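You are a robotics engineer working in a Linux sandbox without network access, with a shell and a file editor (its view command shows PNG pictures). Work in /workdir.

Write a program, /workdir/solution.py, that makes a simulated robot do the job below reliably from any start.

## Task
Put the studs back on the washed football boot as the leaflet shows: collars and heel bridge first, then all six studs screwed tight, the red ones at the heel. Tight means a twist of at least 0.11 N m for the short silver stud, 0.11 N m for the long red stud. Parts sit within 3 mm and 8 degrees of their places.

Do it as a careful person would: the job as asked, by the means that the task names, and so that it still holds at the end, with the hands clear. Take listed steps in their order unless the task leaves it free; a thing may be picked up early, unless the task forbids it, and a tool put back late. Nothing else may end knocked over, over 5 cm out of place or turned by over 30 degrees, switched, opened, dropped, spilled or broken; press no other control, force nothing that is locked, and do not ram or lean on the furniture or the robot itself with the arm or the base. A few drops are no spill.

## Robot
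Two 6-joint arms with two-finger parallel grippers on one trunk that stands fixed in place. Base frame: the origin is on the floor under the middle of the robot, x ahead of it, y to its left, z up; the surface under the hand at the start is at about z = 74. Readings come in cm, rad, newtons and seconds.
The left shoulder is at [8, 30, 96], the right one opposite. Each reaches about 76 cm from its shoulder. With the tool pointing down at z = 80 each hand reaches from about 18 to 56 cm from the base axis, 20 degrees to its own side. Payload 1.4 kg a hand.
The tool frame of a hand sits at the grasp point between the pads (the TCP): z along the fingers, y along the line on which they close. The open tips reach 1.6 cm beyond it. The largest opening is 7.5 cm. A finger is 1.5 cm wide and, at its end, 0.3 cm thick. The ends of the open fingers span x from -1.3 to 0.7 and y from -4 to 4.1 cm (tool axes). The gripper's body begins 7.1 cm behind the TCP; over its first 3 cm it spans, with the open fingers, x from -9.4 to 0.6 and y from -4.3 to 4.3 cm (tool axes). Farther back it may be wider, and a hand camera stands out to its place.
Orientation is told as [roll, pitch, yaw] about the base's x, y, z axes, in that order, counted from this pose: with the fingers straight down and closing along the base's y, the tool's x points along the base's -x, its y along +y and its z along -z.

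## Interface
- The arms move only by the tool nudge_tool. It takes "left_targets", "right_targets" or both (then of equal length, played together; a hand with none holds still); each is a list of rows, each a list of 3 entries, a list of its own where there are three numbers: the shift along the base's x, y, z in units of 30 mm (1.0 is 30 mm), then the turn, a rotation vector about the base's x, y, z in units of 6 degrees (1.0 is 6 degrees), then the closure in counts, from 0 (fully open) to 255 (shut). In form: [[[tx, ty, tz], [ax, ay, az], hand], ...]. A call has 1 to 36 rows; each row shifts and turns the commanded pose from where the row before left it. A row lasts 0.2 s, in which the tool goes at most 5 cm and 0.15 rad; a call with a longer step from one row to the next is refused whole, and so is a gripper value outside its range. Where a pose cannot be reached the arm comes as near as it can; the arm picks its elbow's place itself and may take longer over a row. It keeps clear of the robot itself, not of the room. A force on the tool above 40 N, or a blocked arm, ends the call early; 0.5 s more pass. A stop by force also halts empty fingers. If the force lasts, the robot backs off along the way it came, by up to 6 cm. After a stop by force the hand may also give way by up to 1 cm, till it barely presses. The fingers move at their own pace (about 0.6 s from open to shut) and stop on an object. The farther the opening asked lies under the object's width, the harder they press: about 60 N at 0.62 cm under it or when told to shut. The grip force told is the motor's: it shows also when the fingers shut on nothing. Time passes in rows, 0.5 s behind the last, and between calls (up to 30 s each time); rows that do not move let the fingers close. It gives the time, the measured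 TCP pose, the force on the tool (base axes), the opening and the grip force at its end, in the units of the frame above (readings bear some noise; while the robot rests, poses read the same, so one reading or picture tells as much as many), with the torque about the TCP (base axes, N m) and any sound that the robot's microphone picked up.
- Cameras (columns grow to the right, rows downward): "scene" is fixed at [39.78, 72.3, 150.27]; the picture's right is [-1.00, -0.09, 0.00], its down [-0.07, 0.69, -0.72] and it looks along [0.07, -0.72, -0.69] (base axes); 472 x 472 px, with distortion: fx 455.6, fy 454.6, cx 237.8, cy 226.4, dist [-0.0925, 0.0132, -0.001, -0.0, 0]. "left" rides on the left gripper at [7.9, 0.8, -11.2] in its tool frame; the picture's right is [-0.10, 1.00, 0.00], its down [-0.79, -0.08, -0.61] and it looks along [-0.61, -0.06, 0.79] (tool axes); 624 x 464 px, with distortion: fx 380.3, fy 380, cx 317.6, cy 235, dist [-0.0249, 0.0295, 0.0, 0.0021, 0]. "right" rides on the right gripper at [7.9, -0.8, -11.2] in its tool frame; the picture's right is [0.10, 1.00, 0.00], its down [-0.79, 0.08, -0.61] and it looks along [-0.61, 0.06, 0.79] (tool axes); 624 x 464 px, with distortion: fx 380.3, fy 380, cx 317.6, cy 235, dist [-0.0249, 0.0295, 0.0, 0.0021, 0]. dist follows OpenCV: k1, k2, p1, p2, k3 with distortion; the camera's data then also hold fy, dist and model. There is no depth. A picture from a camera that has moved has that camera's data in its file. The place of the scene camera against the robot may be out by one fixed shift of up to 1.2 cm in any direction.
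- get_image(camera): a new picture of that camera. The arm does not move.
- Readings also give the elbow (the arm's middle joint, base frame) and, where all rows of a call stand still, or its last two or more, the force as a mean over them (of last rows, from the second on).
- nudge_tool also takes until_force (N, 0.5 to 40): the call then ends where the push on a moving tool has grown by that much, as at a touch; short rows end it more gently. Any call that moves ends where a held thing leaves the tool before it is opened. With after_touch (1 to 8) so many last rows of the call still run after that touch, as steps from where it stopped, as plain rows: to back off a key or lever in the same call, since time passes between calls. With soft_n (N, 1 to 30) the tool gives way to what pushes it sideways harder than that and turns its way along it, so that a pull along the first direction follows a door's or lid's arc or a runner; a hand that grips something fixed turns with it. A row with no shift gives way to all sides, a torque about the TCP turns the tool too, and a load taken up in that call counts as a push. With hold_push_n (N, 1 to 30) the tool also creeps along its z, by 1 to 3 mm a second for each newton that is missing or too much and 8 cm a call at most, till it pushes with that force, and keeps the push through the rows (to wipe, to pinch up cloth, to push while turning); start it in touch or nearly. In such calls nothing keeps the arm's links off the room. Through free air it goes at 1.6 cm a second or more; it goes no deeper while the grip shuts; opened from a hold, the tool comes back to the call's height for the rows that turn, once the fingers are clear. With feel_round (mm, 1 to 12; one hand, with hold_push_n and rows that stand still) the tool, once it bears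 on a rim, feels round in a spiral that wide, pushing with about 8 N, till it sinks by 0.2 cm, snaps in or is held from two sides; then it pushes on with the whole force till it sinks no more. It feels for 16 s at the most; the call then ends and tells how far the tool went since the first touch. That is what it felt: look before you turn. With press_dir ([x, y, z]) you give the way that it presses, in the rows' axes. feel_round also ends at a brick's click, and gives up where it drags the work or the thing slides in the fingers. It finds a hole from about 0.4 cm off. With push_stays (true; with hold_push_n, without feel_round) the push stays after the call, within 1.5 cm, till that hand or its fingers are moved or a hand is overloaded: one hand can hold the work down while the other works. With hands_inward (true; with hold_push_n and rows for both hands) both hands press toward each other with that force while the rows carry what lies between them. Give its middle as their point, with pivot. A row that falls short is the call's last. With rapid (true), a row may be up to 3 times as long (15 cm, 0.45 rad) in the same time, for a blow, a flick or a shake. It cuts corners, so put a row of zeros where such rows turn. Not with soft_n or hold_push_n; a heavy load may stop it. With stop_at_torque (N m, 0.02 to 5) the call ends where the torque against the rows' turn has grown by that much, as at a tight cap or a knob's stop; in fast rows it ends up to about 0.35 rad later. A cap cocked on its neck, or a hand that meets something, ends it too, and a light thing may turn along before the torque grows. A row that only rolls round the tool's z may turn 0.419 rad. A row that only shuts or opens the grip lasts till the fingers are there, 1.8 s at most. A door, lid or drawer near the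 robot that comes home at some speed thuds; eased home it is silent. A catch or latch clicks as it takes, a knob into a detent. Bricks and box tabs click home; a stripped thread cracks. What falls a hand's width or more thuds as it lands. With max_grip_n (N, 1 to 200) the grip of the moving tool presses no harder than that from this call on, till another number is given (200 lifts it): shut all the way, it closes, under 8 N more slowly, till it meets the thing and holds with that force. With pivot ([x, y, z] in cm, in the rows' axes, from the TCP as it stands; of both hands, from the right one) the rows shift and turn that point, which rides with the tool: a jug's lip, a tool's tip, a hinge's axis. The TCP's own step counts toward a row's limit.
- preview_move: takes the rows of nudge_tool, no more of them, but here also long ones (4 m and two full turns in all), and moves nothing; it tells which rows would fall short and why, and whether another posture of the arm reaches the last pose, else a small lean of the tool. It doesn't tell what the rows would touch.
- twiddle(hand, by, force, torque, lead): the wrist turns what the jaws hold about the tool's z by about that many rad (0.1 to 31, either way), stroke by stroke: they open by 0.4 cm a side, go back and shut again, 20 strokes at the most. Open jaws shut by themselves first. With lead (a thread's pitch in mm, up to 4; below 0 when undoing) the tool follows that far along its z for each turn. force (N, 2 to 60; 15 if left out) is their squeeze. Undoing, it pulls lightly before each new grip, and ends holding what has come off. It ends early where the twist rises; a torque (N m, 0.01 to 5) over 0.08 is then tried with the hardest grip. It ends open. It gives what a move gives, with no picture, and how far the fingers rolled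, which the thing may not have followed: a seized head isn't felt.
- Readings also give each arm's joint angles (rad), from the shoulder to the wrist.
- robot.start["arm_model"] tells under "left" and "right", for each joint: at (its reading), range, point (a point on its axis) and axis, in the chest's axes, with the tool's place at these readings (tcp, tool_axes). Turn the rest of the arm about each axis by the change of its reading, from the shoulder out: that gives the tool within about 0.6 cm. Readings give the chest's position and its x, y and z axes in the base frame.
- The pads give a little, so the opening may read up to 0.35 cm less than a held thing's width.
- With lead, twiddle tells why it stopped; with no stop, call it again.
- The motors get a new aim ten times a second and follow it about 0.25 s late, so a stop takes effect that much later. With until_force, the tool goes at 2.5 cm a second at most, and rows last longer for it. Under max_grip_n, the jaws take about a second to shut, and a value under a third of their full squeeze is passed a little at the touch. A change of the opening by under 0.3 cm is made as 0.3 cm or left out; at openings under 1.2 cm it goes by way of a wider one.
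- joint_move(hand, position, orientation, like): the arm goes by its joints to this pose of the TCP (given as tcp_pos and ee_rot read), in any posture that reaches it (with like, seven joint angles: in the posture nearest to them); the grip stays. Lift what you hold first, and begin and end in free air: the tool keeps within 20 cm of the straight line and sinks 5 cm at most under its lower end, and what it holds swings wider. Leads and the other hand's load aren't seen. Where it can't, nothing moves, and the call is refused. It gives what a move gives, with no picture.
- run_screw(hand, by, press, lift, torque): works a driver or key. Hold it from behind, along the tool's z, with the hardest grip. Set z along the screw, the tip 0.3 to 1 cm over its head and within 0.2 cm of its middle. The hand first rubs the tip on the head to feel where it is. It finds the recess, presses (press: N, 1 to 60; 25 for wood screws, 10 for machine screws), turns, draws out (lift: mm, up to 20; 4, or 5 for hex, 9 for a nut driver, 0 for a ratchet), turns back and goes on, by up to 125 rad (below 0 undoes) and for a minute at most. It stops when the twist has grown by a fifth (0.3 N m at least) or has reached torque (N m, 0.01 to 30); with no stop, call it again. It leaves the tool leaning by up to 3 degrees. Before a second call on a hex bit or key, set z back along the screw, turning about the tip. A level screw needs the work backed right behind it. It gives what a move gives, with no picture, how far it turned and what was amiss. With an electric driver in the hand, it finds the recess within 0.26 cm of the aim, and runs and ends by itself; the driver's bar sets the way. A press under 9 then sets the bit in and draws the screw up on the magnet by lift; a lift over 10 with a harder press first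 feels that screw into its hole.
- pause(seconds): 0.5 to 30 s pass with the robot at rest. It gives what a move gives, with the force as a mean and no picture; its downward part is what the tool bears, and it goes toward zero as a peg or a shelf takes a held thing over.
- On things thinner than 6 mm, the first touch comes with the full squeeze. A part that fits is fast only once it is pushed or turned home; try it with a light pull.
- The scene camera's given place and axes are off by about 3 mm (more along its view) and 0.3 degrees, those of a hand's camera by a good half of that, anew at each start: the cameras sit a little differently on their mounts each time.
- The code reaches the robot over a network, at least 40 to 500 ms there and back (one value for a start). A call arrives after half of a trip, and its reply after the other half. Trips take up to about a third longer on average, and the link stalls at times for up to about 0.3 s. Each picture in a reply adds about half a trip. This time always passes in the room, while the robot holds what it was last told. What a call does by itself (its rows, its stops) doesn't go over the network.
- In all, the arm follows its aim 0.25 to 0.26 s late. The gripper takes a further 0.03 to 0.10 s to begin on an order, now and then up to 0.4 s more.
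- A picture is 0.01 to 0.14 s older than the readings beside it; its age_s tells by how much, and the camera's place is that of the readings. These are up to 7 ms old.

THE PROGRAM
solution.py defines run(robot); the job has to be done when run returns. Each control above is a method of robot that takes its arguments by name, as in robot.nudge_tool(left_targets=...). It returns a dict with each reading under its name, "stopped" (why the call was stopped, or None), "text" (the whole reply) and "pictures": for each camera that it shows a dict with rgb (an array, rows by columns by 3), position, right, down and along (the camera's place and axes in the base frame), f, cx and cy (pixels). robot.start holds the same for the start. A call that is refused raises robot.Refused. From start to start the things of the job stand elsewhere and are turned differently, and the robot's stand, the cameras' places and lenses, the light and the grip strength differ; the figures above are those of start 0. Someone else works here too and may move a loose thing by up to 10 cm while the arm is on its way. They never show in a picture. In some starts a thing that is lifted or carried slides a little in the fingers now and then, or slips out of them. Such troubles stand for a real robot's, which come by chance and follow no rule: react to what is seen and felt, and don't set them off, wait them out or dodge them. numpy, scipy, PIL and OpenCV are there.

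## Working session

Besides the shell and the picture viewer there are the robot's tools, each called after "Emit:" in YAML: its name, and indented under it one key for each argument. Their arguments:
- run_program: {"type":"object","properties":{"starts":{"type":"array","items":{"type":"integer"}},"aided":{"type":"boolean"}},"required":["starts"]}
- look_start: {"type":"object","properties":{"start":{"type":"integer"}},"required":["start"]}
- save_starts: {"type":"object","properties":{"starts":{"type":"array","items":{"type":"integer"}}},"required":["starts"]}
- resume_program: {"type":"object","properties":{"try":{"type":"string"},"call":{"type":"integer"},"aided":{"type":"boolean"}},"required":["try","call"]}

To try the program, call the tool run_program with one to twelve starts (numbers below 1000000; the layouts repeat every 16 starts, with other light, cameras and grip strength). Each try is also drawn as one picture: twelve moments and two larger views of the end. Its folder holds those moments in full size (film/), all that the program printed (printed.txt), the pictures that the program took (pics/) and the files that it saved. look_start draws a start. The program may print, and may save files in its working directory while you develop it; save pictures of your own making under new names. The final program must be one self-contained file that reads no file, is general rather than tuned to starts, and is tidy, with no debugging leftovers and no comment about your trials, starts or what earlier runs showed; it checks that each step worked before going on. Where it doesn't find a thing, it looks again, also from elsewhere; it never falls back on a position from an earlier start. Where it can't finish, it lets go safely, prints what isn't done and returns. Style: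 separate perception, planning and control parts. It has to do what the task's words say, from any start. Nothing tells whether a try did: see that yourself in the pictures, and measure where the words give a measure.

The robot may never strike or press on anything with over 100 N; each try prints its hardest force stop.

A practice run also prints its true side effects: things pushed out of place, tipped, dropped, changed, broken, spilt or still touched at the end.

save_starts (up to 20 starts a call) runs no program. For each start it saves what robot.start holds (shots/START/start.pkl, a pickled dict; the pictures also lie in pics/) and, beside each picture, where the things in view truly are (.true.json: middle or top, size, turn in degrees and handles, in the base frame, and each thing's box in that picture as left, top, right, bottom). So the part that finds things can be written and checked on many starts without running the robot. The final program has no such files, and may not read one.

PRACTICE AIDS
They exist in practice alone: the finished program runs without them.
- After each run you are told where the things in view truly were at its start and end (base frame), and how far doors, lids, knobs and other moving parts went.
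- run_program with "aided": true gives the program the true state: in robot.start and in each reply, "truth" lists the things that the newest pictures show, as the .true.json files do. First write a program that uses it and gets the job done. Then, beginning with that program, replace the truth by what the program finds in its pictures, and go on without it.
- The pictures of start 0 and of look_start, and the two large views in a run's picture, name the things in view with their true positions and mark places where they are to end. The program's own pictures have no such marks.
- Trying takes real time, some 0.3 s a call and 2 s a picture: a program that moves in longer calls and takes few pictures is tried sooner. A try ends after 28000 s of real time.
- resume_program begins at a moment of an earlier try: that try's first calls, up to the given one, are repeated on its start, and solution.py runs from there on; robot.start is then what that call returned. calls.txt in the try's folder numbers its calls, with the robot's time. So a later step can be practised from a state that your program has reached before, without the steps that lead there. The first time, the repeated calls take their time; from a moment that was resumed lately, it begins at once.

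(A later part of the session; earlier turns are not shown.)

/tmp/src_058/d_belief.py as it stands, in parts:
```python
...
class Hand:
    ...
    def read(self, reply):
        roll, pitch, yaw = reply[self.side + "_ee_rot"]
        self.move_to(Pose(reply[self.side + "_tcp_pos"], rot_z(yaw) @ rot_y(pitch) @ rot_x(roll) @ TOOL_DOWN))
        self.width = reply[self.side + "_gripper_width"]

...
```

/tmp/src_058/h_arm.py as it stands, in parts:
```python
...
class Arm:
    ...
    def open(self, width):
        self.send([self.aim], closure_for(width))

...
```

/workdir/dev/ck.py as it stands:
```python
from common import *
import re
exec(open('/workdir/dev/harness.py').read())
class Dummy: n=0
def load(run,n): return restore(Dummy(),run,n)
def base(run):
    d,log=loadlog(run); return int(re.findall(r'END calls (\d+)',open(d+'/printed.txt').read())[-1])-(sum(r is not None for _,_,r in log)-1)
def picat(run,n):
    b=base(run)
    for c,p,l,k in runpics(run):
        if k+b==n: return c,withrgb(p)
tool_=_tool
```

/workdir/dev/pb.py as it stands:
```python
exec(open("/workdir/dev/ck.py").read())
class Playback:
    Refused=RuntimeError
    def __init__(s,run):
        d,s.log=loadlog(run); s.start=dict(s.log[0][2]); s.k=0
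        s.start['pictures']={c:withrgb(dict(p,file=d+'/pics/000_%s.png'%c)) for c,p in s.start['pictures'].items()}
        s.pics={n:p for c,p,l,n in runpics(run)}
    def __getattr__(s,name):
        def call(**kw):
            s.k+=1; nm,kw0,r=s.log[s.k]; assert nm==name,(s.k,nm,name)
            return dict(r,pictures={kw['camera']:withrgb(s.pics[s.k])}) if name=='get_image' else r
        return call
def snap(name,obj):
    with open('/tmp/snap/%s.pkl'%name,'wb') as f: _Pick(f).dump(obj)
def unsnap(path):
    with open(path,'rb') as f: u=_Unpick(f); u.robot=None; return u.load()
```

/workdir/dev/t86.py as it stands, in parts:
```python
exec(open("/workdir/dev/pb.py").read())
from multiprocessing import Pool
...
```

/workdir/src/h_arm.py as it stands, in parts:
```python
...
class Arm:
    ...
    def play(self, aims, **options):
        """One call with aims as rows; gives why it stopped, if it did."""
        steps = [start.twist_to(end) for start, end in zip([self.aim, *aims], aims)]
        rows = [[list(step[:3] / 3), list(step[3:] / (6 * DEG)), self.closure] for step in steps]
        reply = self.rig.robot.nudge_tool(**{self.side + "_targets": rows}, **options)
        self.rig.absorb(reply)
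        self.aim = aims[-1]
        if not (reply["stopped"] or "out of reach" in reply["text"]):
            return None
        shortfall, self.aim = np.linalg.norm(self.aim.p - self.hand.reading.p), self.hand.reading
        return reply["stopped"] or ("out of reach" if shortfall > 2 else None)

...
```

```bash
cd /workdir/dev; cat > t87.py <<'E'
exec(open("/workdir/dev/pb.py").read())
texts=Counter(); 
for f in sorted(glob.glob('/workdir/runs/059*/log.pkl')):
    log=_pickle.load(open(f,'rb'))
    for k,(n,kw,r) in enumerate(log):
        if r and 'out of reach' in r.get('text',''):
            t=[l for l in r['text'].split('\n') if 'reach' in l]; texts[re.sub(r'-?\d+(\.\d+)?','#',' '.join(t))[:500]]+=1; last=(t,r)
for t,c in texts.most_common(4): print(c,t)
print(last[0]); r=last[1]; print({k:v for k,v in r.items() if k.startswith('left')})
E
python t87.py
```

```text
55 left hand out of reach, approached as far as the arm can: row # (row #: the arm would meet the robot's body; short by # cm and # rad)
["left hand out of reach, approached as far as the arm can: row 1 (row 1: the arm would meet the robot's body; short by 0.6 cm and 0.0 rad)"]
{'left_tcp_pos': [32.43, -15.56, 79.42], 'left_ee_rot': [0.025, -0.885, 0.117], 'left_force': [-0.4, 2.1, -0.1], 'left_torque': [-0.04, -0.01, -0.01], 'left_gripper_width': 2.88, 'left_grip_force': 0.0, 'left_joint angles': [1.234, 1.035, 0.0, 1.138, 0.745, 2.435, 1.26], 'left_elbow': [14.09, 6.7, 109.5], 'left hand out of reach, approached as far as the arm can': "row 1 (row 1: the arm would meet the robot's body; short by 0.6 cm and 0.0 rad)", "left joints allow a turn about the tool's z of": [2.094, -0.698]}
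```

```bash
cd /workdir; ls; wc -l src/*; cat src/b_models.py
```

```text
dev
pics
runs
shots
solution.py
src
start0
   197 src/a_geometry.py
   125 src/b_models.py
   148 src/c_vision.py
   282 src/d_belief.py
   219 src/e_finding.py
   168 src/f_room.py
   261 src/g_planning.py
   192 src/h_arm.py
   394 src/i_skills.py
   107 src/j_job.py
  2093 total

# =============================================================================
# Shapes of the things and of the hand
# =============================================================================

TABLE_Z = 74.0
SEAT_HEIGHT = 15.3              # the pads on the sole, above the table
COLLAR_HEIGHT = 1.0
BLOCK_HEIGHT = 2.0
SHANK_LENGTH = 1.1
HEX_HEIGHT = 0.72
SOCKETS = np.array([[2.0, 0, 0], [-2.0, 0, 0], [2.9, -12.8, 0], [-3.3, -12.8, 0],
                    [2.5, -18.8, 0], [-1.9, -18.8, 0]])
KIT = {"collar": 4, "bridge": 1, "silver stud": 4, "red stud": 2}
BLOCK_HOLES = np.array([[x, y, BLOCK_HEIGHT] for x in (-4.5, 0, 4.5) for y in (2.3, -2.3)])
FINGER_END = np.array([0.3, 0.0, 1.56])


def lathe(*profile, sides=32, at=(0, 0)):
    """Points of a body of revolution, from (radius, height) pairs."""
    angles = np.arange(sides) * 2 * np.pi / sides
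    return np.vstack([np.c_[at[0] + r * np.cos(angles), at[1] + r * np.sin(angles), np.full(sides, z)]
                      for r, z in profile])


def box(xs, ys, zs):
    return np.array(list(itertools.product(xs, ys, zs)), float)


class Shape:
    """A union of convex pieces, with marks on its surface; hue names the colour by which it is told."""

    def __init__(self, hue, *pieces, marks=()):
        self.hue, self.pieces, self.marks = hue, pieces, marks
        self.faces = [np.unique(ConvexHull(piece).equations.round(4), axis=0) for piece in pieces]
        points = np.vstack(pieces)
        self.middle = (points.min(0) + points.max(0)) / 2
        self.radius = np.linalg.norm(points - self.middle, axis=1).max()

    def blocks(self, eye, points, grow, skip=None):
        """Which of the points are hidden from the eye (both in the shape's own frame)."""
        hidden = np.zeros(len(points), bool)
        for k, faces in enumerate(self.faces):
            start = faces[:, :3] @ eye + faces[:, 3] - grow
            slope = (points - eye) @ faces[:, :3].T
            t = -start / np.where(np.abs(slope) < 1e-9, 1e-9, slope)
            enter = np.where(slope < 0, t, 0).max(axis=1)
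            leave = np.where(slope >= 0, t, 1).min(axis=1)
            hidden |= (enter < leave) if skip is None else (enter < leave) & (skip != k)
        return hidden

    def distance(self, points):
        """A lower bound on each point's distance from the shape."""
        return np.min([(points @ f[:, :3].T + f[:, 3]).max(axis=1) for f in self.faces], axis=0)


FINGER_TIP = np.vstack([box((-0.37, 0.6), (0, 0.29), (1.56,)), box((-1.4, 0.6), (0, 0.52), (0.5,))])
FINGER_BLADE = np.vstack([box((-1.4, 0.6), (0, 0.6), (0.6,)), box((-4.2, 0.6), (0, 1.7), (-2.5,)),
                          box((-8.5, 0.6), (0, 2.6), (-5.6, -6.8))])
FINGERS = [(sign, Shape(hue, piece * [1, sign, 1]))
           for hue, piece in (("dark", FINGER_TIP), (None, FINGER_BLADE)) for sign in (1, -1)]
PALM = Shape(None, box((-9.4, 0.6), (-5.0, 5.0), (-5.5, -10.0)))


def gripper_parts(width):
    return [(shape, Pose([0, sign * width / 2, 0])) for sign, shape in FINGERS] + [(PALM, Pose())]


def hand_spheres(width):
    """Spheres (x, y, z, radius) in tool axes that fill fingers, palm, wrist and camera."""
    finger = np.array([[0.1, 0.15, 1.0, 0.3], [-0.4, 0.3, -0.3, 0.7], [-0.5, 0.8, -2.5, 1.0], [-3.0, 0.8, -2.6, 1.0],
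                       [-0.7, 1.3, -5.6, 1.3], [-4.0, 1.3, -5.6, 1.3], [-7.2, 1.3, -6.0, 1.3], [-8.7, 0.6, -6.3, 0.7],
                       [-8.7, 2.1, -6.3, 0.7]]) + [0, width / 2, 0, 0]
    body = [[x, y, -8.5, 2.0] for x in (-7.4, -4.4, -1.4) for y in (-2.8, 2.8)] + [[-4.4, 0, -12.5, 3.2]]
    body += [[-8.5, y, -7.6, 1.0] for y in (-3.7, -1.3, 1.3, 3.7)]
    camera = [[2.0, 0, -12.5, 0.8], [5.0, 0, -12.5, 0.8], [8.5, 0.8, -12.0, 1.4], [8.5, -0.8, -12.0, 1.4]]
    return np.vstack([finger, finger * [1, -1, 1, 1], body, camera])


def slab(low, high, *discs):
    return np.vstack([lathe((r, low), (r, high), sides=12, at=(x, y)) for x, y, r in discs])


BOSS = Shape("brass", lathe((0.46, 0.4), (0.36, 0.5)))
COLLAR = Shape("yellow", lathe((1.01, 0), (1.06, 0.06), (1.06, 0.8), (0.83, COLLAR_HEIGHT)))
RING = Shape("white", lathe((1.02, 0), (1.06, 0.05), (1.06, 0.8), (0.87, COLLAR_HEIGHT)),
             marks=[lathe(circle) for circle in ((1.06, 0.8), (0.87, COLLAR_HEIGHT), (0.43, COLLAR_HEIGHT))])
BAR = Shape(None, box((-1, 1), (-0.6, 0.6), (0, 0.85)))
SILVER_HEAD = Shape(None, lathe((0.7, 0), (0.7, HEX_HEIGHT), (0.3, 1.2), sides=16))
SHANK = lathe((0.23, 0), (0.23, 0.08 - SHANK_LENGTH), (0.17, 0.02 - SHANK_LENGTH), sides=12)
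SILVER_CAP = lathe((0.7, HEX_HEIGHT), (0.55, 1.04), (0.25, 1.26), sides=12)
RED_CAP = lathe((0.63, HEX_HEIGHT), (0.45, 1.6), (0.3, 1.65), sides=12)
RED_HEAD = Shape("red", lathe((0.72, 0), (0.72, HEX_HEIGHT), sides=16), RED_CAP)
WHOLE_SILVER_STUD = Shape("white", SHANK, lathe((0.74, 0), (0.74, HEX_HEIGHT), sides=16), SILVER_CAP,
                          marks=[lathe((0.74, 0))])
STUD_FACETS = {kind: [ConvexHull(piece) for piece in (SHANK, lathe((0.76, 0), (0.76, HEX_HEIGHT), sides=6), cap)]
               for kind, cap in (("silver stud", SILVER_CAP), ("red stud", RED_CAP))}
HEX_MIDDLE = HEX_HEIGHT / 2 * UP
BLOCK = Shape("wood", slab(0, BLOCK_HEIGHT, *[(x, y, 0.4) for x in (-6.1, 6.1) for y in (-3.8, 3.8)]))
BOOT = Shape(None,
             np.vstack([slab(-2.2, -0.3, (0, 0.3, 3.9), (-0.2, -13, 5.0), (0.3, -19.7, 4.2)),
                        slab(-8.6, -8.5, (0, 0.4, 3.4), (0, -5, 3.0)), slab(-5.1, -5, (0, -19, 2.8))]),
             box((-5.5, 5.5), (3.2, -21.4), (-SEAT_HEIGHT, 1.2 - SEAT_HEIGHT)),
             lathe((3.0, -14.3), (1.5, -8), sides=8, at=(0, -2)),
             lathe((1.3, -14.3), (1.3, -4), sides=8, at=(0, -18.7)))
BOOT_MIDDLE = np.array([0.0, -9.5, 0.0])
LEAFLET = Shape(None, np.array([[x, y, z] for x, z in ((0, 0), (15.3, 26.5), (19.3, 0)) for y in (-21.0, 21.0)]))
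PAGE_SHADES = np.array([[int(shade) for shade in row] for row in """
    878777788777788788899  878777788778888878899  799997898568998789978  868999999999999999999
    722348979999989998999  733336555699879866679  865346444477555655557  899986444477455555556
    888887666788655666568  689858779999988788889  899887333557999999999  888888322323575555469
    887788323323653222227  865567433333874334459  754446876434889999999  765556777777778888888
    """.split()], float).ravel()
PAGE_POINTS = np.array([[15.3 * up, y, 26.5 * up] for up in np.arange(15.5, 0, -1) / 16 for y in range(20, -21, -2)])
PLATFORM = Shape(None, box((-12, 17), (-42, 42), (83, 87.5)), box((-12, -2), (-5, 5), (87, 150)),
                 *[lathe((6.6, 87), (6.6, 101), sides=12, at=arm.base) for arm in ARMS.values()])
SHAPES = {"collar": [(COLLAR, Pose())], "silver stud": [(SILVER_HEAD, Pose())], "red stud": [(RED_HEAD, Pose())],
          "bridge": [(RING, Pose([2, 0, 0])), (RING, Pose([-2, 0, 0])), (BAR, Pose())]}
HELD_SHAPES = {**SHAPES, "silver stud": [(WHOLE_SILVER_STUD, Pose())]}


def resting(kind, place, yaw):
    """The pose of a part that rests on the table; a stud lies on its side with its head toward the yaw."""
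    ground = Pose([*place[:2], TABLE_Z], rot_z(yaw))
    return ground @ Pose([-HEX_HEIGHT / 2, 0, 0.67], rot_y(np.pi / 2)) if kind in STUD_FACETS else ground
```

```bash
cd /workdir; cat src/g_planning.py
```

```text
# =============================================================================
# Planning: grips, viewpoints and routes
# =============================================================================

Grip = namedtuple("Grip", "tool width merit")        # the tool's pose in the frame of the part
Stance = namedtuple("Stance", "score tool way")      # the way leads up from the tool's pose
Transfer = namedtuple("Transfer", "score arm part grip goal")
TIP_LIFT = 0.25
OPEN_BY = 1.7
HEX_WIDTH = 1.4
ON_FLATS = 1.35                                      # the jaws read less than this on a head's flats
SCREW_OPENING = 2.9
SET_DOWN_GAP = 0.4                                   # from here a part is lowered onto the table by feel
JOINT_LEVERS = np.array([50, 45, 35, 22, 18, 9])     # about how far each joint moves the hand per rad
STOP_COST = 5.0                                      # a stop on a route counts as this much way
STEADY_REACH = 0.85                                  # with less reach to spare, a swinging arm rings


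def lying(pose):
    return pose.R[2, 2] < 0.9


def on_table(pose):
    return pose.p[2] < TABLE_Z + 1.5


def grips_for(kind, pose, exact):
    """The ways to take a part that rests like this; exact ones leave no doubt how it lies in the fingers."""
    frame, best_tilt, tilts = Pose(), 33, (15, 25, 33, 40, 45, 50, 53)
    if kind == "collar":
        spots = [((0, 0), 0, 2.1, 0.0)]
    elif kind == "bridge":
        spots = [((-0.2, 0), yaw, 1.2, -0.01 * abs(yaw)) for yaw in ((0,) if exact else (0, -15, 15))]
        if not exact:
            spots += [((-2, 0), yaw, 2.1, -0.1 - 0.005 * abs(yaw)) for yaw in range(-45, 46, 15)]
            spots += [((0, 0), 90, 6.0, -0.35)]
    elif lying(pose):
        frame = resting(kind, (0, 0), 0).inverse().shifted([-TABLE_Z, 0, 0])
        spots = [((0.12, 0), 0, HEX_WIDTH, -0.2)]
        if exact:
            best_tilt, tilts = -10, (-26, -18, -10, -3)
        else:
            length = np.ptp(np.vstack([hull.points for hull in STUD_FACETS[kind]])[:, 2])
            spots = [((0, 0), side + yaw, HEX_WIDTH, -0.2 - 0.008 * abs(yaw))
                     for side in (0, 180) for yaw in (0, -12, 12, -24, 24)]
            spots += [((length / 2 - SHANK_LENGTH - HEX_MIDDLE[2], 0), yaw, length, -0.5) for yaw in (90, -90)]
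    else:
        spots = [((0, 0), 0, HEX_WIDTH, 0.0)]
    if not exact:
        tilts += (0, -15, -30)
    return [Grip(frame @ pinch([*spot, TIP_LIFT], yaw * DEG, tilt * DEG), width, merit - 0.004 * abs(tilt - best_tilt))
            for spot, yaw, width, merit in spots for tilt in tilts]


def like_poses(kind, pose):
    """The poses in which a part looks as it does in this one."""
    turns = np.arange(0, 360, 360 if lying(pose) else 180 if kind == "bridge" else 10) * DEG
    return [Pose(pose.p, pose.R @ rot_z(turn)) for turn in turns]


def load_spheres(part):
    xs = (-2, 0, 2) if part.kind == "bridge" else (0,)
    return np.c_[part.local.apply([[x, 0, 0.3] for x in xs]), np.full(len(xs), 1.2)]


def off_radial(arm, pose):
    """The angle by which the hand is turned from the arm's own direction."""
    return wrap(bearing(pose.R[:, 1]) - np.pi / 2 - bearing(pose.p - arm.model.base))


def is_dead_end(arm, pose):
    """Whether a pose is much like one to which the arm has found no way."""
    return any(np.linalg.norm(pose.twist_to(end) * [1, 1, 1, 20, 20, 20]) < 4 for end in arm.dead_ends)


def shortest_way(lengths, is_open):
    """Numbers of the nodes that lead from the first to the last by few, short and open legs, or None."""
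    queue, reached = [(0.0, 0.0, [0])], set()
    while queue:
        _, cost, way = heapq.heappop(queue)
        if way[-1] in reached or (len(way) > 1 and not is_open(*way[-2:])):
            continue
        if way[-1] == len(lengths) - 1:
            return way
        reached.add(way[-1])
        for node, total in enumerate(cost + lengths[way[-1]] + STOP_COST):
            heapq.heappush(queue, (total + lengths[node, -1], total, [*way, node]))
    return None


class Planner:
    """Plans for the room as it is believed to be now; the ignored things are no obstacles."""

    def __init__(self, room, *ignored):
        self.room, self.comforts = room, {}
        things = [thing for thing in room.things() if not isinstance(thing.holder, Hand)]
        self.solids = [solid for thing in things if thing not in ignored for solid in thing.solids()]

    def gaps(self, spheres):
        """Each sphere's distance from the nearest obstacle."""
        flat = spheres.reshape(-1, 4)
        gaps = flat[:, 2] - TABLE_Z
        for shape, pose in self.solids:
            local = pose.local(flat[:, :3])
            near = np.linalg.norm(local - shape.middle, axis=1) < shape.radius + 4 + flat[:, 3]
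            if near.any():
                gaps[near] = np.minimum(gaps[near], shape.distance(local[near]))
        return (gaps - flat[:, 3]).reshape(spheres.shape[:-1])

    def comfort(self, arm, pose, width, room=0.0):
        """1 where the arm takes the pose with ease and keeps clear, below 0 where it can't."""
        key = (arm.side, pose.p.tobytes(), pose.R.tobytes(), width, room)
        if key not in self.comforts:
            q = arm.model.solve(pose)
            q = arm.hand.joints_for(pose) if arm.model.ease(q) > -0.4 else q
            comfort = -1.0 if is_dead_end(arm, pose) else min(arm.model.ease(q), 1.0)
            if comfort > 0:
                spheres = arm.hand.body(q, hand_spheres(width))
                wanted = np.minimum(0.35 + 0.08 * np.linalg.norm(spheres[:, :3] - pose.apply(FINGER_END), axis=1), 2.5)
                comfort = min(comfort, np.min((self.gaps(spheres) - room) / wanted))
            self.comforts[key] = comfort
        return self.comforts[key]

    def stance(self, arm, poses, grip, taking=False):
        """The best way to hold a part in one of these poses; from the table it may be taken at a slant."""
        best = Stance(0.0, None, UP)
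        tools = sorted((pose @ grip.tool for pose in poses), key=lambda tool: abs(off_radial(arm, tool)))
        for tool, slant in itertools.product(tools, (0, 1) if taking and on_table(poses[0]) else (0,)):
            cost, comfort = 0.1 * (abs(off_radial(arm, tool)) + slant), 1.0
            way = UP - slant * np.cross(tool.R[:, 1], UP)
            for height, leeway in ((0, 1), (3.5, 2), (1.7, 2)):
                if comfort - cost > best.score:
                    comfort = min(comfort, leeway * self.comfort(arm, tool.shifted(height * way), grip.width + OPEN_BY))
            if comfort - cost > best.score:
                best = Stance(comfort - cost, tool, way)
        return best

    def transfer(self, arms, part, start, goal, least=0.0):
        """The best way to bring a part from one pose to another with one grip, or None."""
        best, grips = None, grips_for(part.kind, start, exact=not on_table(goal))
        for arm, grip in itertools.product(arms, sorted(grips, key=lambda grip: -grip.merit)):
            score = 1.0
            for pose in (start, goal):
                if score + grip.merit > (best.score if best else -1) and score > least:
                    score = min(score, self.stance(arm, like_poses(part.kind, pose), grip, pose is start).score)
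            if score > least and score + grip.merit > (best.score if best else -1):
                best = Transfer(score + grip.merit, arm, part, grip, goal)
        return best

    def free_spots(self, kind):
        """Poses in which a part can rest on the open table in front of the boot."""
        boot = self.room.boot.pose
        for x, y in itertools.product((-15, -21, -27), (-9, 3, -21, 15)):
            place = boot.apply([x, y, 0])
            if self.gaps(np.array([[*place[:2], TABLE_Z + 9, 0], [*place[:2], TABLE_Z + 5, 0]])).min() > 4.9:
                for yaw in range(0, {"collar": 30, "bridge": 180}.get(kind, 360), 30):
                    yield resting(kind, place, yaw * DEG)

    def spot_for(self, arm, kind, grip):
        """The best spot for a held part; a stud that can't be laid flat is left leaning, so that it lies down."""
        def score(choice):
            spot, slope = choice
            return self.stance(arm, like_poses(kind, spot.shifted(SET_DOWN_GAP * UP)), grip).score * (1 - slope / 60)

        choices = [(spot.shifted(slope / 180 * UP) @ Pose(R=rot_y(-slope * DEG)), slope)
                   for spot in self.free_spots(kind) for slope in ((0, 25, 45) if kind in STUD_FACETS else (0,))]
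        return max(choices, key=score)[0]

    def detour(self, arms, part, goal):
        """A first transfer to a spot on the table from which a second one reaches the goal, or None."""
        best = Transfer(-1.0, None, part, None, None)
        for spot in self.free_spots(part.kind) if part.holder is None else ():
            second = self.transfer(arms, part, spot, goal)
            first = second and second.score > best.score and self.transfer(arms, part, part.pose, spot)
            if first and min(first.score, second.score) > best.score:
                best = first._replace(score=min(first.score, second.score))
            if best.score > 0.7:
                break
        return best if best.arm else None

    def in_sight(self, eye, point):
        return not any(shape.blocks(pose.local(eye), pose.local([point]), 0.3)[0]
                       for shape, pose in self.solids if shape.radius > 10)

    def viewpoint(self, arm, point, distance, turn=0.0, tilt=15 * DEG):
        """A pose from which the hand's camera sees the point below the fingers, and its score."""
        best = (0.0, None)
        choices = box(np.arange(-80, 81, 20) * DEG, np.arange(0, 51, 10) * DEG, distance * np.array([1, 1.2, 1.5, 2]))
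        costs = np.abs(choices - [turn, tilt, distance]) @ [0.25, 0.3, 0.5 / distance]
        for cost, (yaw, lean, reach) in zip(np.sort(costs), choices[np.argsort(costs)]):
            if 2 - cost <= best[0]:
                break
            R = tool_rotation(bearing(point - arm.model.base) + yaw, lean)
            eye = point - reach * R @ [-0.4, 0, 0.917]
            pose = Pose(eye - R @ arm.mount.p, R)
            comfort = self.comfort(arm, pose, 7.5, room=2.5) if self.in_sight(eye, point) else -1
            if comfort > 0 and 1 + comfort - cost > best[0]:
                best = (1 + comfort - cost, pose)
        return best

    def first_twist(self, arm, axis):
        """Poses that turn the tool clockwise round an upright axis: by 10 degrees, and on as far as there is room."""
        def roomy(pose):
            return min(self.comfort(arm, pose.shifted(lift * UP), SCREW_OPENING) for lift in (0, 2)) > 0.5

        poses = [arm.hand.pose.turned(rot_z(-k * 5 * DEG), axis) for k in range(13)]
        return poses[:3] + list(itertools.takewhile(roomy, poses[3:]))

    def sweep(self, arm, point, width):
        """The best stroke round an upright axis through a point: score, tilt, first and last yaw."""
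        best = (0.0, None, None, None)
        yaws = bearing(point - arm.model.base) + np.arange(-75, 76, 7.5) * DEG
        for tilt in np.array([33, 40, 46, 52, 58]) * DEG:
            poses = [pinch(point, yaw, tilt) for yaw in yaws]
            spare = np.array([arm.model.spare_reach(arm.hand.joints_for(pose)) for pose in poses])
            comfort = np.minimum([self.comfort(arm, pose, width) for pose in poses], (spare - STEADY_REACH) / 1.8)
            for steps, gain in ((16, 1.0), (14, 0.9), (8, 0.55), (6, 0.45), (4, 0.1), (2, 0.02)):
                worst = np.lib.stride_tricks.sliding_window_view(comfort, steps + 1).min(axis=1)
                scores = gain * np.minimum(worst / 0.6, 1) * (1 - 0.01 * np.abs(np.arange(len(worst)) + steps / 2 - 10))
                k = scores.argmax()
                if scores[k] * (1 - 0.1 * tilt) > best[0]:
                    best = (scores[k] * (1 - 0.1 * tilt), tilt, yaws[k + steps], yaws[k])
        return best

    def stopovers(self, arm, q):
        """Postures all round and above a given one, for getting to it or away from it."""
        pose, swing = arm.model.forward(q), rot_z(q[0])
        shifts = [[-back, 0, lift] for lift in (4, 9, 16, 24) for back in (0, 5, 12, 22)]
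        shifts += [[-back, aside, lift] for back, lift in ((0, 2), (6, 8)) for aside in (-5, 5)] + [[-6, 0, 1.5]]
        poses = [pose.shifted(swing @ shift) for shift in shifts]
        poses += [pose.shifted(4 * np.cross(pose.R[:, 1], UP) + lift * UP) for lift in (0, 10)]
        poses += [Pose(arm.model.base + swing @ [out, 0, 5], tool_rotation(q[0], tilt * DEG))
                  for out, tilt in ((22, 8), (36, 25))]
        return [q] + [q for q in map(arm.model.solve, poses) if arm.model.ease(q) > 0.3]

    def route(self, arm, goal, spheres):
        """Postures that lead the hand, given as spheres, to a pose; None where there is no clear way."""
        ends = [arm.hand.q, arm.hand.joints_for(goal)]
        bodies = [arm.hand.body(q, spheres) for q in ends]
        end_gaps = [self.gaps(body) for body in bodies]
        nodes = np.array(self.stopovers(arm, ends[0]) + self.stopovers(arm, ends[1])[::-1])
        lengths = np.linalg.norm((nodes[:, None] - nodes) * JOINT_LEVERS, axis=2)

        @functools.lru_cache(None)
        def leg(a, b):
            postures = np.linspace(nodes[a], nodes[b], int(lengths[a, b] / 2.5) + 2)
            path = np.array([arm.hand.body(q, spheres) for q in postures])
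            return self.gaps(path), [np.linalg.norm((path - body)[..., :3], axis=2) for body in bodies]

        def clear(margin, a, b):
            """Whether a leg keeps the margin, which sets in gradually from the route's ends."""
            gaps, ways = leg(a, b)
            wanted = np.minimum(*[gap - 0.3 + 0.1 * margin * way for gap, way in zip(end_gaps, ways)])
            return np.all(gaps >= np.minimum(wanted, margin))

        for margin in (2.5, 1.6, 0.9):
            way = shortest_way(lengths, functools.partial(clear, margin))
            if way:
                return [nodes[node] for node in way[1:]]
        return None
```

```bash
cd /workdir; cat src/h_arm.py
```

```text
# =============================================================================
# Control: one arm
# =============================================================================

SHUT = 255


class Mishap(Exception):
    """A step did not work."""


class Slip(Mishap):
    """What a hand held has left its fingers."""


class Blocked(Mishap):
    """An arm was stopped on its way."""


def closure_for(width):
    return int(round(np.clip(SHUT * (1 - width / 7.5), 0, SHUT)))


def straight_path(start, end, step=2.5):
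    twist = start.twist_to(end)
    count = int(max(np.linalg.norm(twist[:3]) / step, np.linalg.norm(twist[3:]) / 0.145)) + 1
    return [start.twisted(twist * k / count) for k in range(1, count + 1)]


def joint_path(model, q_start, q_end, step=3.5):
    poses = [model.forward(q_start + (q_end - q_start) * k / 12) for k in range(13)]
    twists = np.array([a.twist_to(b) for a, b in zip(poses, poses[1:])])
    count = int(12 * max(np.linalg.norm(twists[:, :3], axis=1).max() / step,
                         np.linalg.norm(twists[:, 3:], axis=1).max() / 0.125)) + 1
    return [model.forward(q_start + (q_end - q_start) * k / count) for k in range(1, count + 1)]


class Arm:
    """Moves one tool to true poses; aim is the pose that the motors were last told."""

    def __init__(self, rig, side):
        self.rig, self.side, self.model = rig, side, ARMS[side]
        self.hand = Hand(rig.belief, side)
        self.hand.read(rig.robot.start)
        self.aim, self.closure = self.hand.reading, closure_for(self.hand.width)
        self.mount = self.hand.reading.inverse() @ Picture(rig.robot.start["pictures"][side]).told
        self.camera = Thing(rig.belief, self.mount, [0.2] * 3 + [0.002] * 3, holder=self.hand)
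        self.gripper = Thing(rig.belief, Pose(), np.zeros(6), holder=self.hand)
        self.dead_ends = []

    def play(self, aims, **options):
        """One call with aims as rows; gives why it stopped, if it did."""
        steps = [start.twist_to(end) for start, end in zip([self.aim, *aims], aims)]
        rows = [[list(step[:3] / 3), list(step[3:] / (6 * DEG)), self.closure] for step in steps]
        reply = self.rig.robot.nudge_tool(**{self.side + "_targets": rows}, **options)
        self.rig.absorb(reply)
        self.aim = aims[-1]
        if not (reply["stopped"] or "out of reach" in reply["text"]):
            return None
        shortfall, self.aim = np.linalg.norm(self.aim.p - self.hand.reading.p), self.hand.reading
        return reply["stopped"] or ("out of reach" if shortfall > 2 else None)

    def pace(self, aim):
        """The longest step of a row; a stretched arm goes slowly, or it would ring."""
        return np.clip(0.6 * self.model.spare_reach(self.model.solve(aim)), 0.5, 4.5)

    def send(self, aims, closure=None):
        """Go through aims; where a held thing only shifts in the fingers, grip it again and go on."""
        self.closure = self.closure if closure is None else closure
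        aims, shifts = [self.model.attainable(aim) for aim in aims], 0
        while aims:
            aims = [aim for leg in zip([self.aim, *aims], aims) for aim in straight_path(*leg, self.pace(leg[1]))]
            stop = self.play(aims[:36])
            if stop and "left the tool" in stop and shifts < 5:
                row = int(re.search(r"\d+", stop)[0]) if "row" in stop else len(aims[:36])
                self.play([self.aim])
                aims, shifts = aims[row - 1:], shifts + 1
            elif stop:
                raise Blocked(f"the {self.side} arm stopped: {stop}")
            else:
                aims = aims[36:]
            if self.closure == SHUT and not self.holding:
                raise Slip(f"the {self.side} hand is empty")

    @property
    def holding(self):
        return self.closure == SHUT and self.hand.width > 0.25

    def swing(self, q, closure=None):
        self.send(joint_path(self.model, self.model.solve(self.aim), q), closure)

    def shift(self, shift, step=2.5):
        self.send(straight_path(self.aim, self.aim.shifted(shift), step))

    def open(self, width):
        self.send([self.aim], closure_for(width))

    def shut(self, force):
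        self.closure = SHUT
        if self.play([self.aim], max_grip_n=force):
            self.play([self.aim])
        return self.hand.width

    def trim(self, miss):
        """Move the aim by a twist, and on through the swing joint's play."""
        lever = np.cross(UP, self.hand.pose.p - self.model.base)
        aside = miss[:3] @ lever / np.linalg.norm(lever)
        play = lever * (self.hand.slack + np.sign(aside) * self.hand.PLAY) * (abs(aside) > 0.04)
        step = np.clip(np.linalg.norm(miss[:3]) / 3, 0.35, 1.5)
        self.send(straight_path(self.aim, self.aim.twisted(miss + np.r_[play, 0, 0, 0]), step))

    def settle(self, pose, level=0.1, height=0.15, tries=5):
        """Trim the aim till the tool rests at the pose, in spite of friction and play."""
        for k in range(tries):
            miss = self.hand.pose.twist_to(pose)
            if np.hypot(*miss[:2]) < level and abs(miss[2]) < height:
                break
            self.trim(miss * [1, 1, 1, 0.6, 0.6, 0.6] * (1 if k < 2 else 0.7))
            if np.linalg.norm(self.hand.reading.p - self.aim.p) > 2.2:
                self.relax()
                raise Mishap(f"something is in the way of the {self.side} hand")
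        if level_gap(self.hand.pose.p, pose.p) > 0.7:
            raise Mishap(f"the {self.side} hand does not get to its place")

    @property
    def ahead(self):
        return np.cross(self.hand.pose.R[:, 1], UP)

    @property
    def lag(self):
        """How far the tool stays above its aim; it grows with what the tool presses on."""
        return self.hand.reading.p[2] - self.aim.p[2]

    def lower(self, pose, free, beyond=0.4):
        """Go down toward a pose till the tool bears on something; steer only while more than free above it."""
        sunk = 1.0
        while self.lag < (0.75 if sunk < 0.1 else 1.5) and self.hand.pose.p[2] > pose.p[2] - beyond:
            before = self.hand.pose.p
            steer = 0.7 * (pose.p - before) if before[2] - pose.p[2] > free else -0.08 * self.ahead * (self.lag > 0.3)
            self.trim(np.r_[steer[:2], -0.25, 0, 0, 0])
            sunk = before[2] - self.hand.pose.p[2]

    def wiggle(self, size):
        """Let the aim circle once, so that what bears on a rim may slip in."""
        ahead, turns = self.ahead, np.linspace(0, 3 * np.pi, 13)
        self.send([self.aim.shifted(size * (np.sin(t) * ahead + 0.7 * np.cos(t) * np.cross(UP, ahead))) for t in turns]
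                  + [self.aim])

    def relax(self):
        """Take back what the aim presses by."""
        self.shift((self.hand.reading.p - self.aim.p) * 0.7)

    def rise(self):
        """Get clear of whatever is round the fingers, without spreading them or losing what they hold."""
        self.send([self.aim.shifted(3 * UP)], self.closure if self.holding else closure_for(max(self.hand.width, 1.0)))

    def let_go(self):
        if self.holding:
            self.relax()
            self.open(self.hand.width + OPEN_BY)
            self.shift(3 * UP, step=1.0)
        else:
            self.rise()


class Rig:
    """Both arms and all cameras."""

    def __init__(self, robot):
        self.robot, self.belief = robot, Belief()
        self.arms = [Arm(self, side) for side in SIDES]
        self.room = Room(self.belief)
        self.scene = Thing(self.belief, Picture(robot.start["pictures"]["scene"]).told, [0.7] * 3 + [0.005] * 3)

    def absorb(self, reply):
        for arm in self.arms:
            arm.hand.read(reply)

    def look(self, arm=None, reply=None):
        """A view from a hand's camera, taken once it is at rest, or from the scene camera."""
        name = arm.side if arm else "scene"
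        picture = Picture((reply or self.robot.get_image(camera=name))["pictures"][name])
        if arm and np.linalg.norm(picture.told.p - (arm.hand.reading @ arm.mount).p) > 0.3:
            self.absorb(self.robot.pause(seconds=1.0))
            picture = Picture(self.robot.get_image(camera=name)["pictures"][name])
        if arm:
            arm.hand.move_to(picture.told @ arm.mount.inverse())
            arm.gripper.parts = gripper_parts(arm.hand.width)
        spheres = np.vstack([other.hand.body(other.hand.q, hand_spheres(other.hand.width))
                             for other in self.arms if other is not arm])
        return View(picture, arm.camera if arm else self.scene, self.room, [arm.gripper] if arm else [], spheres)
```

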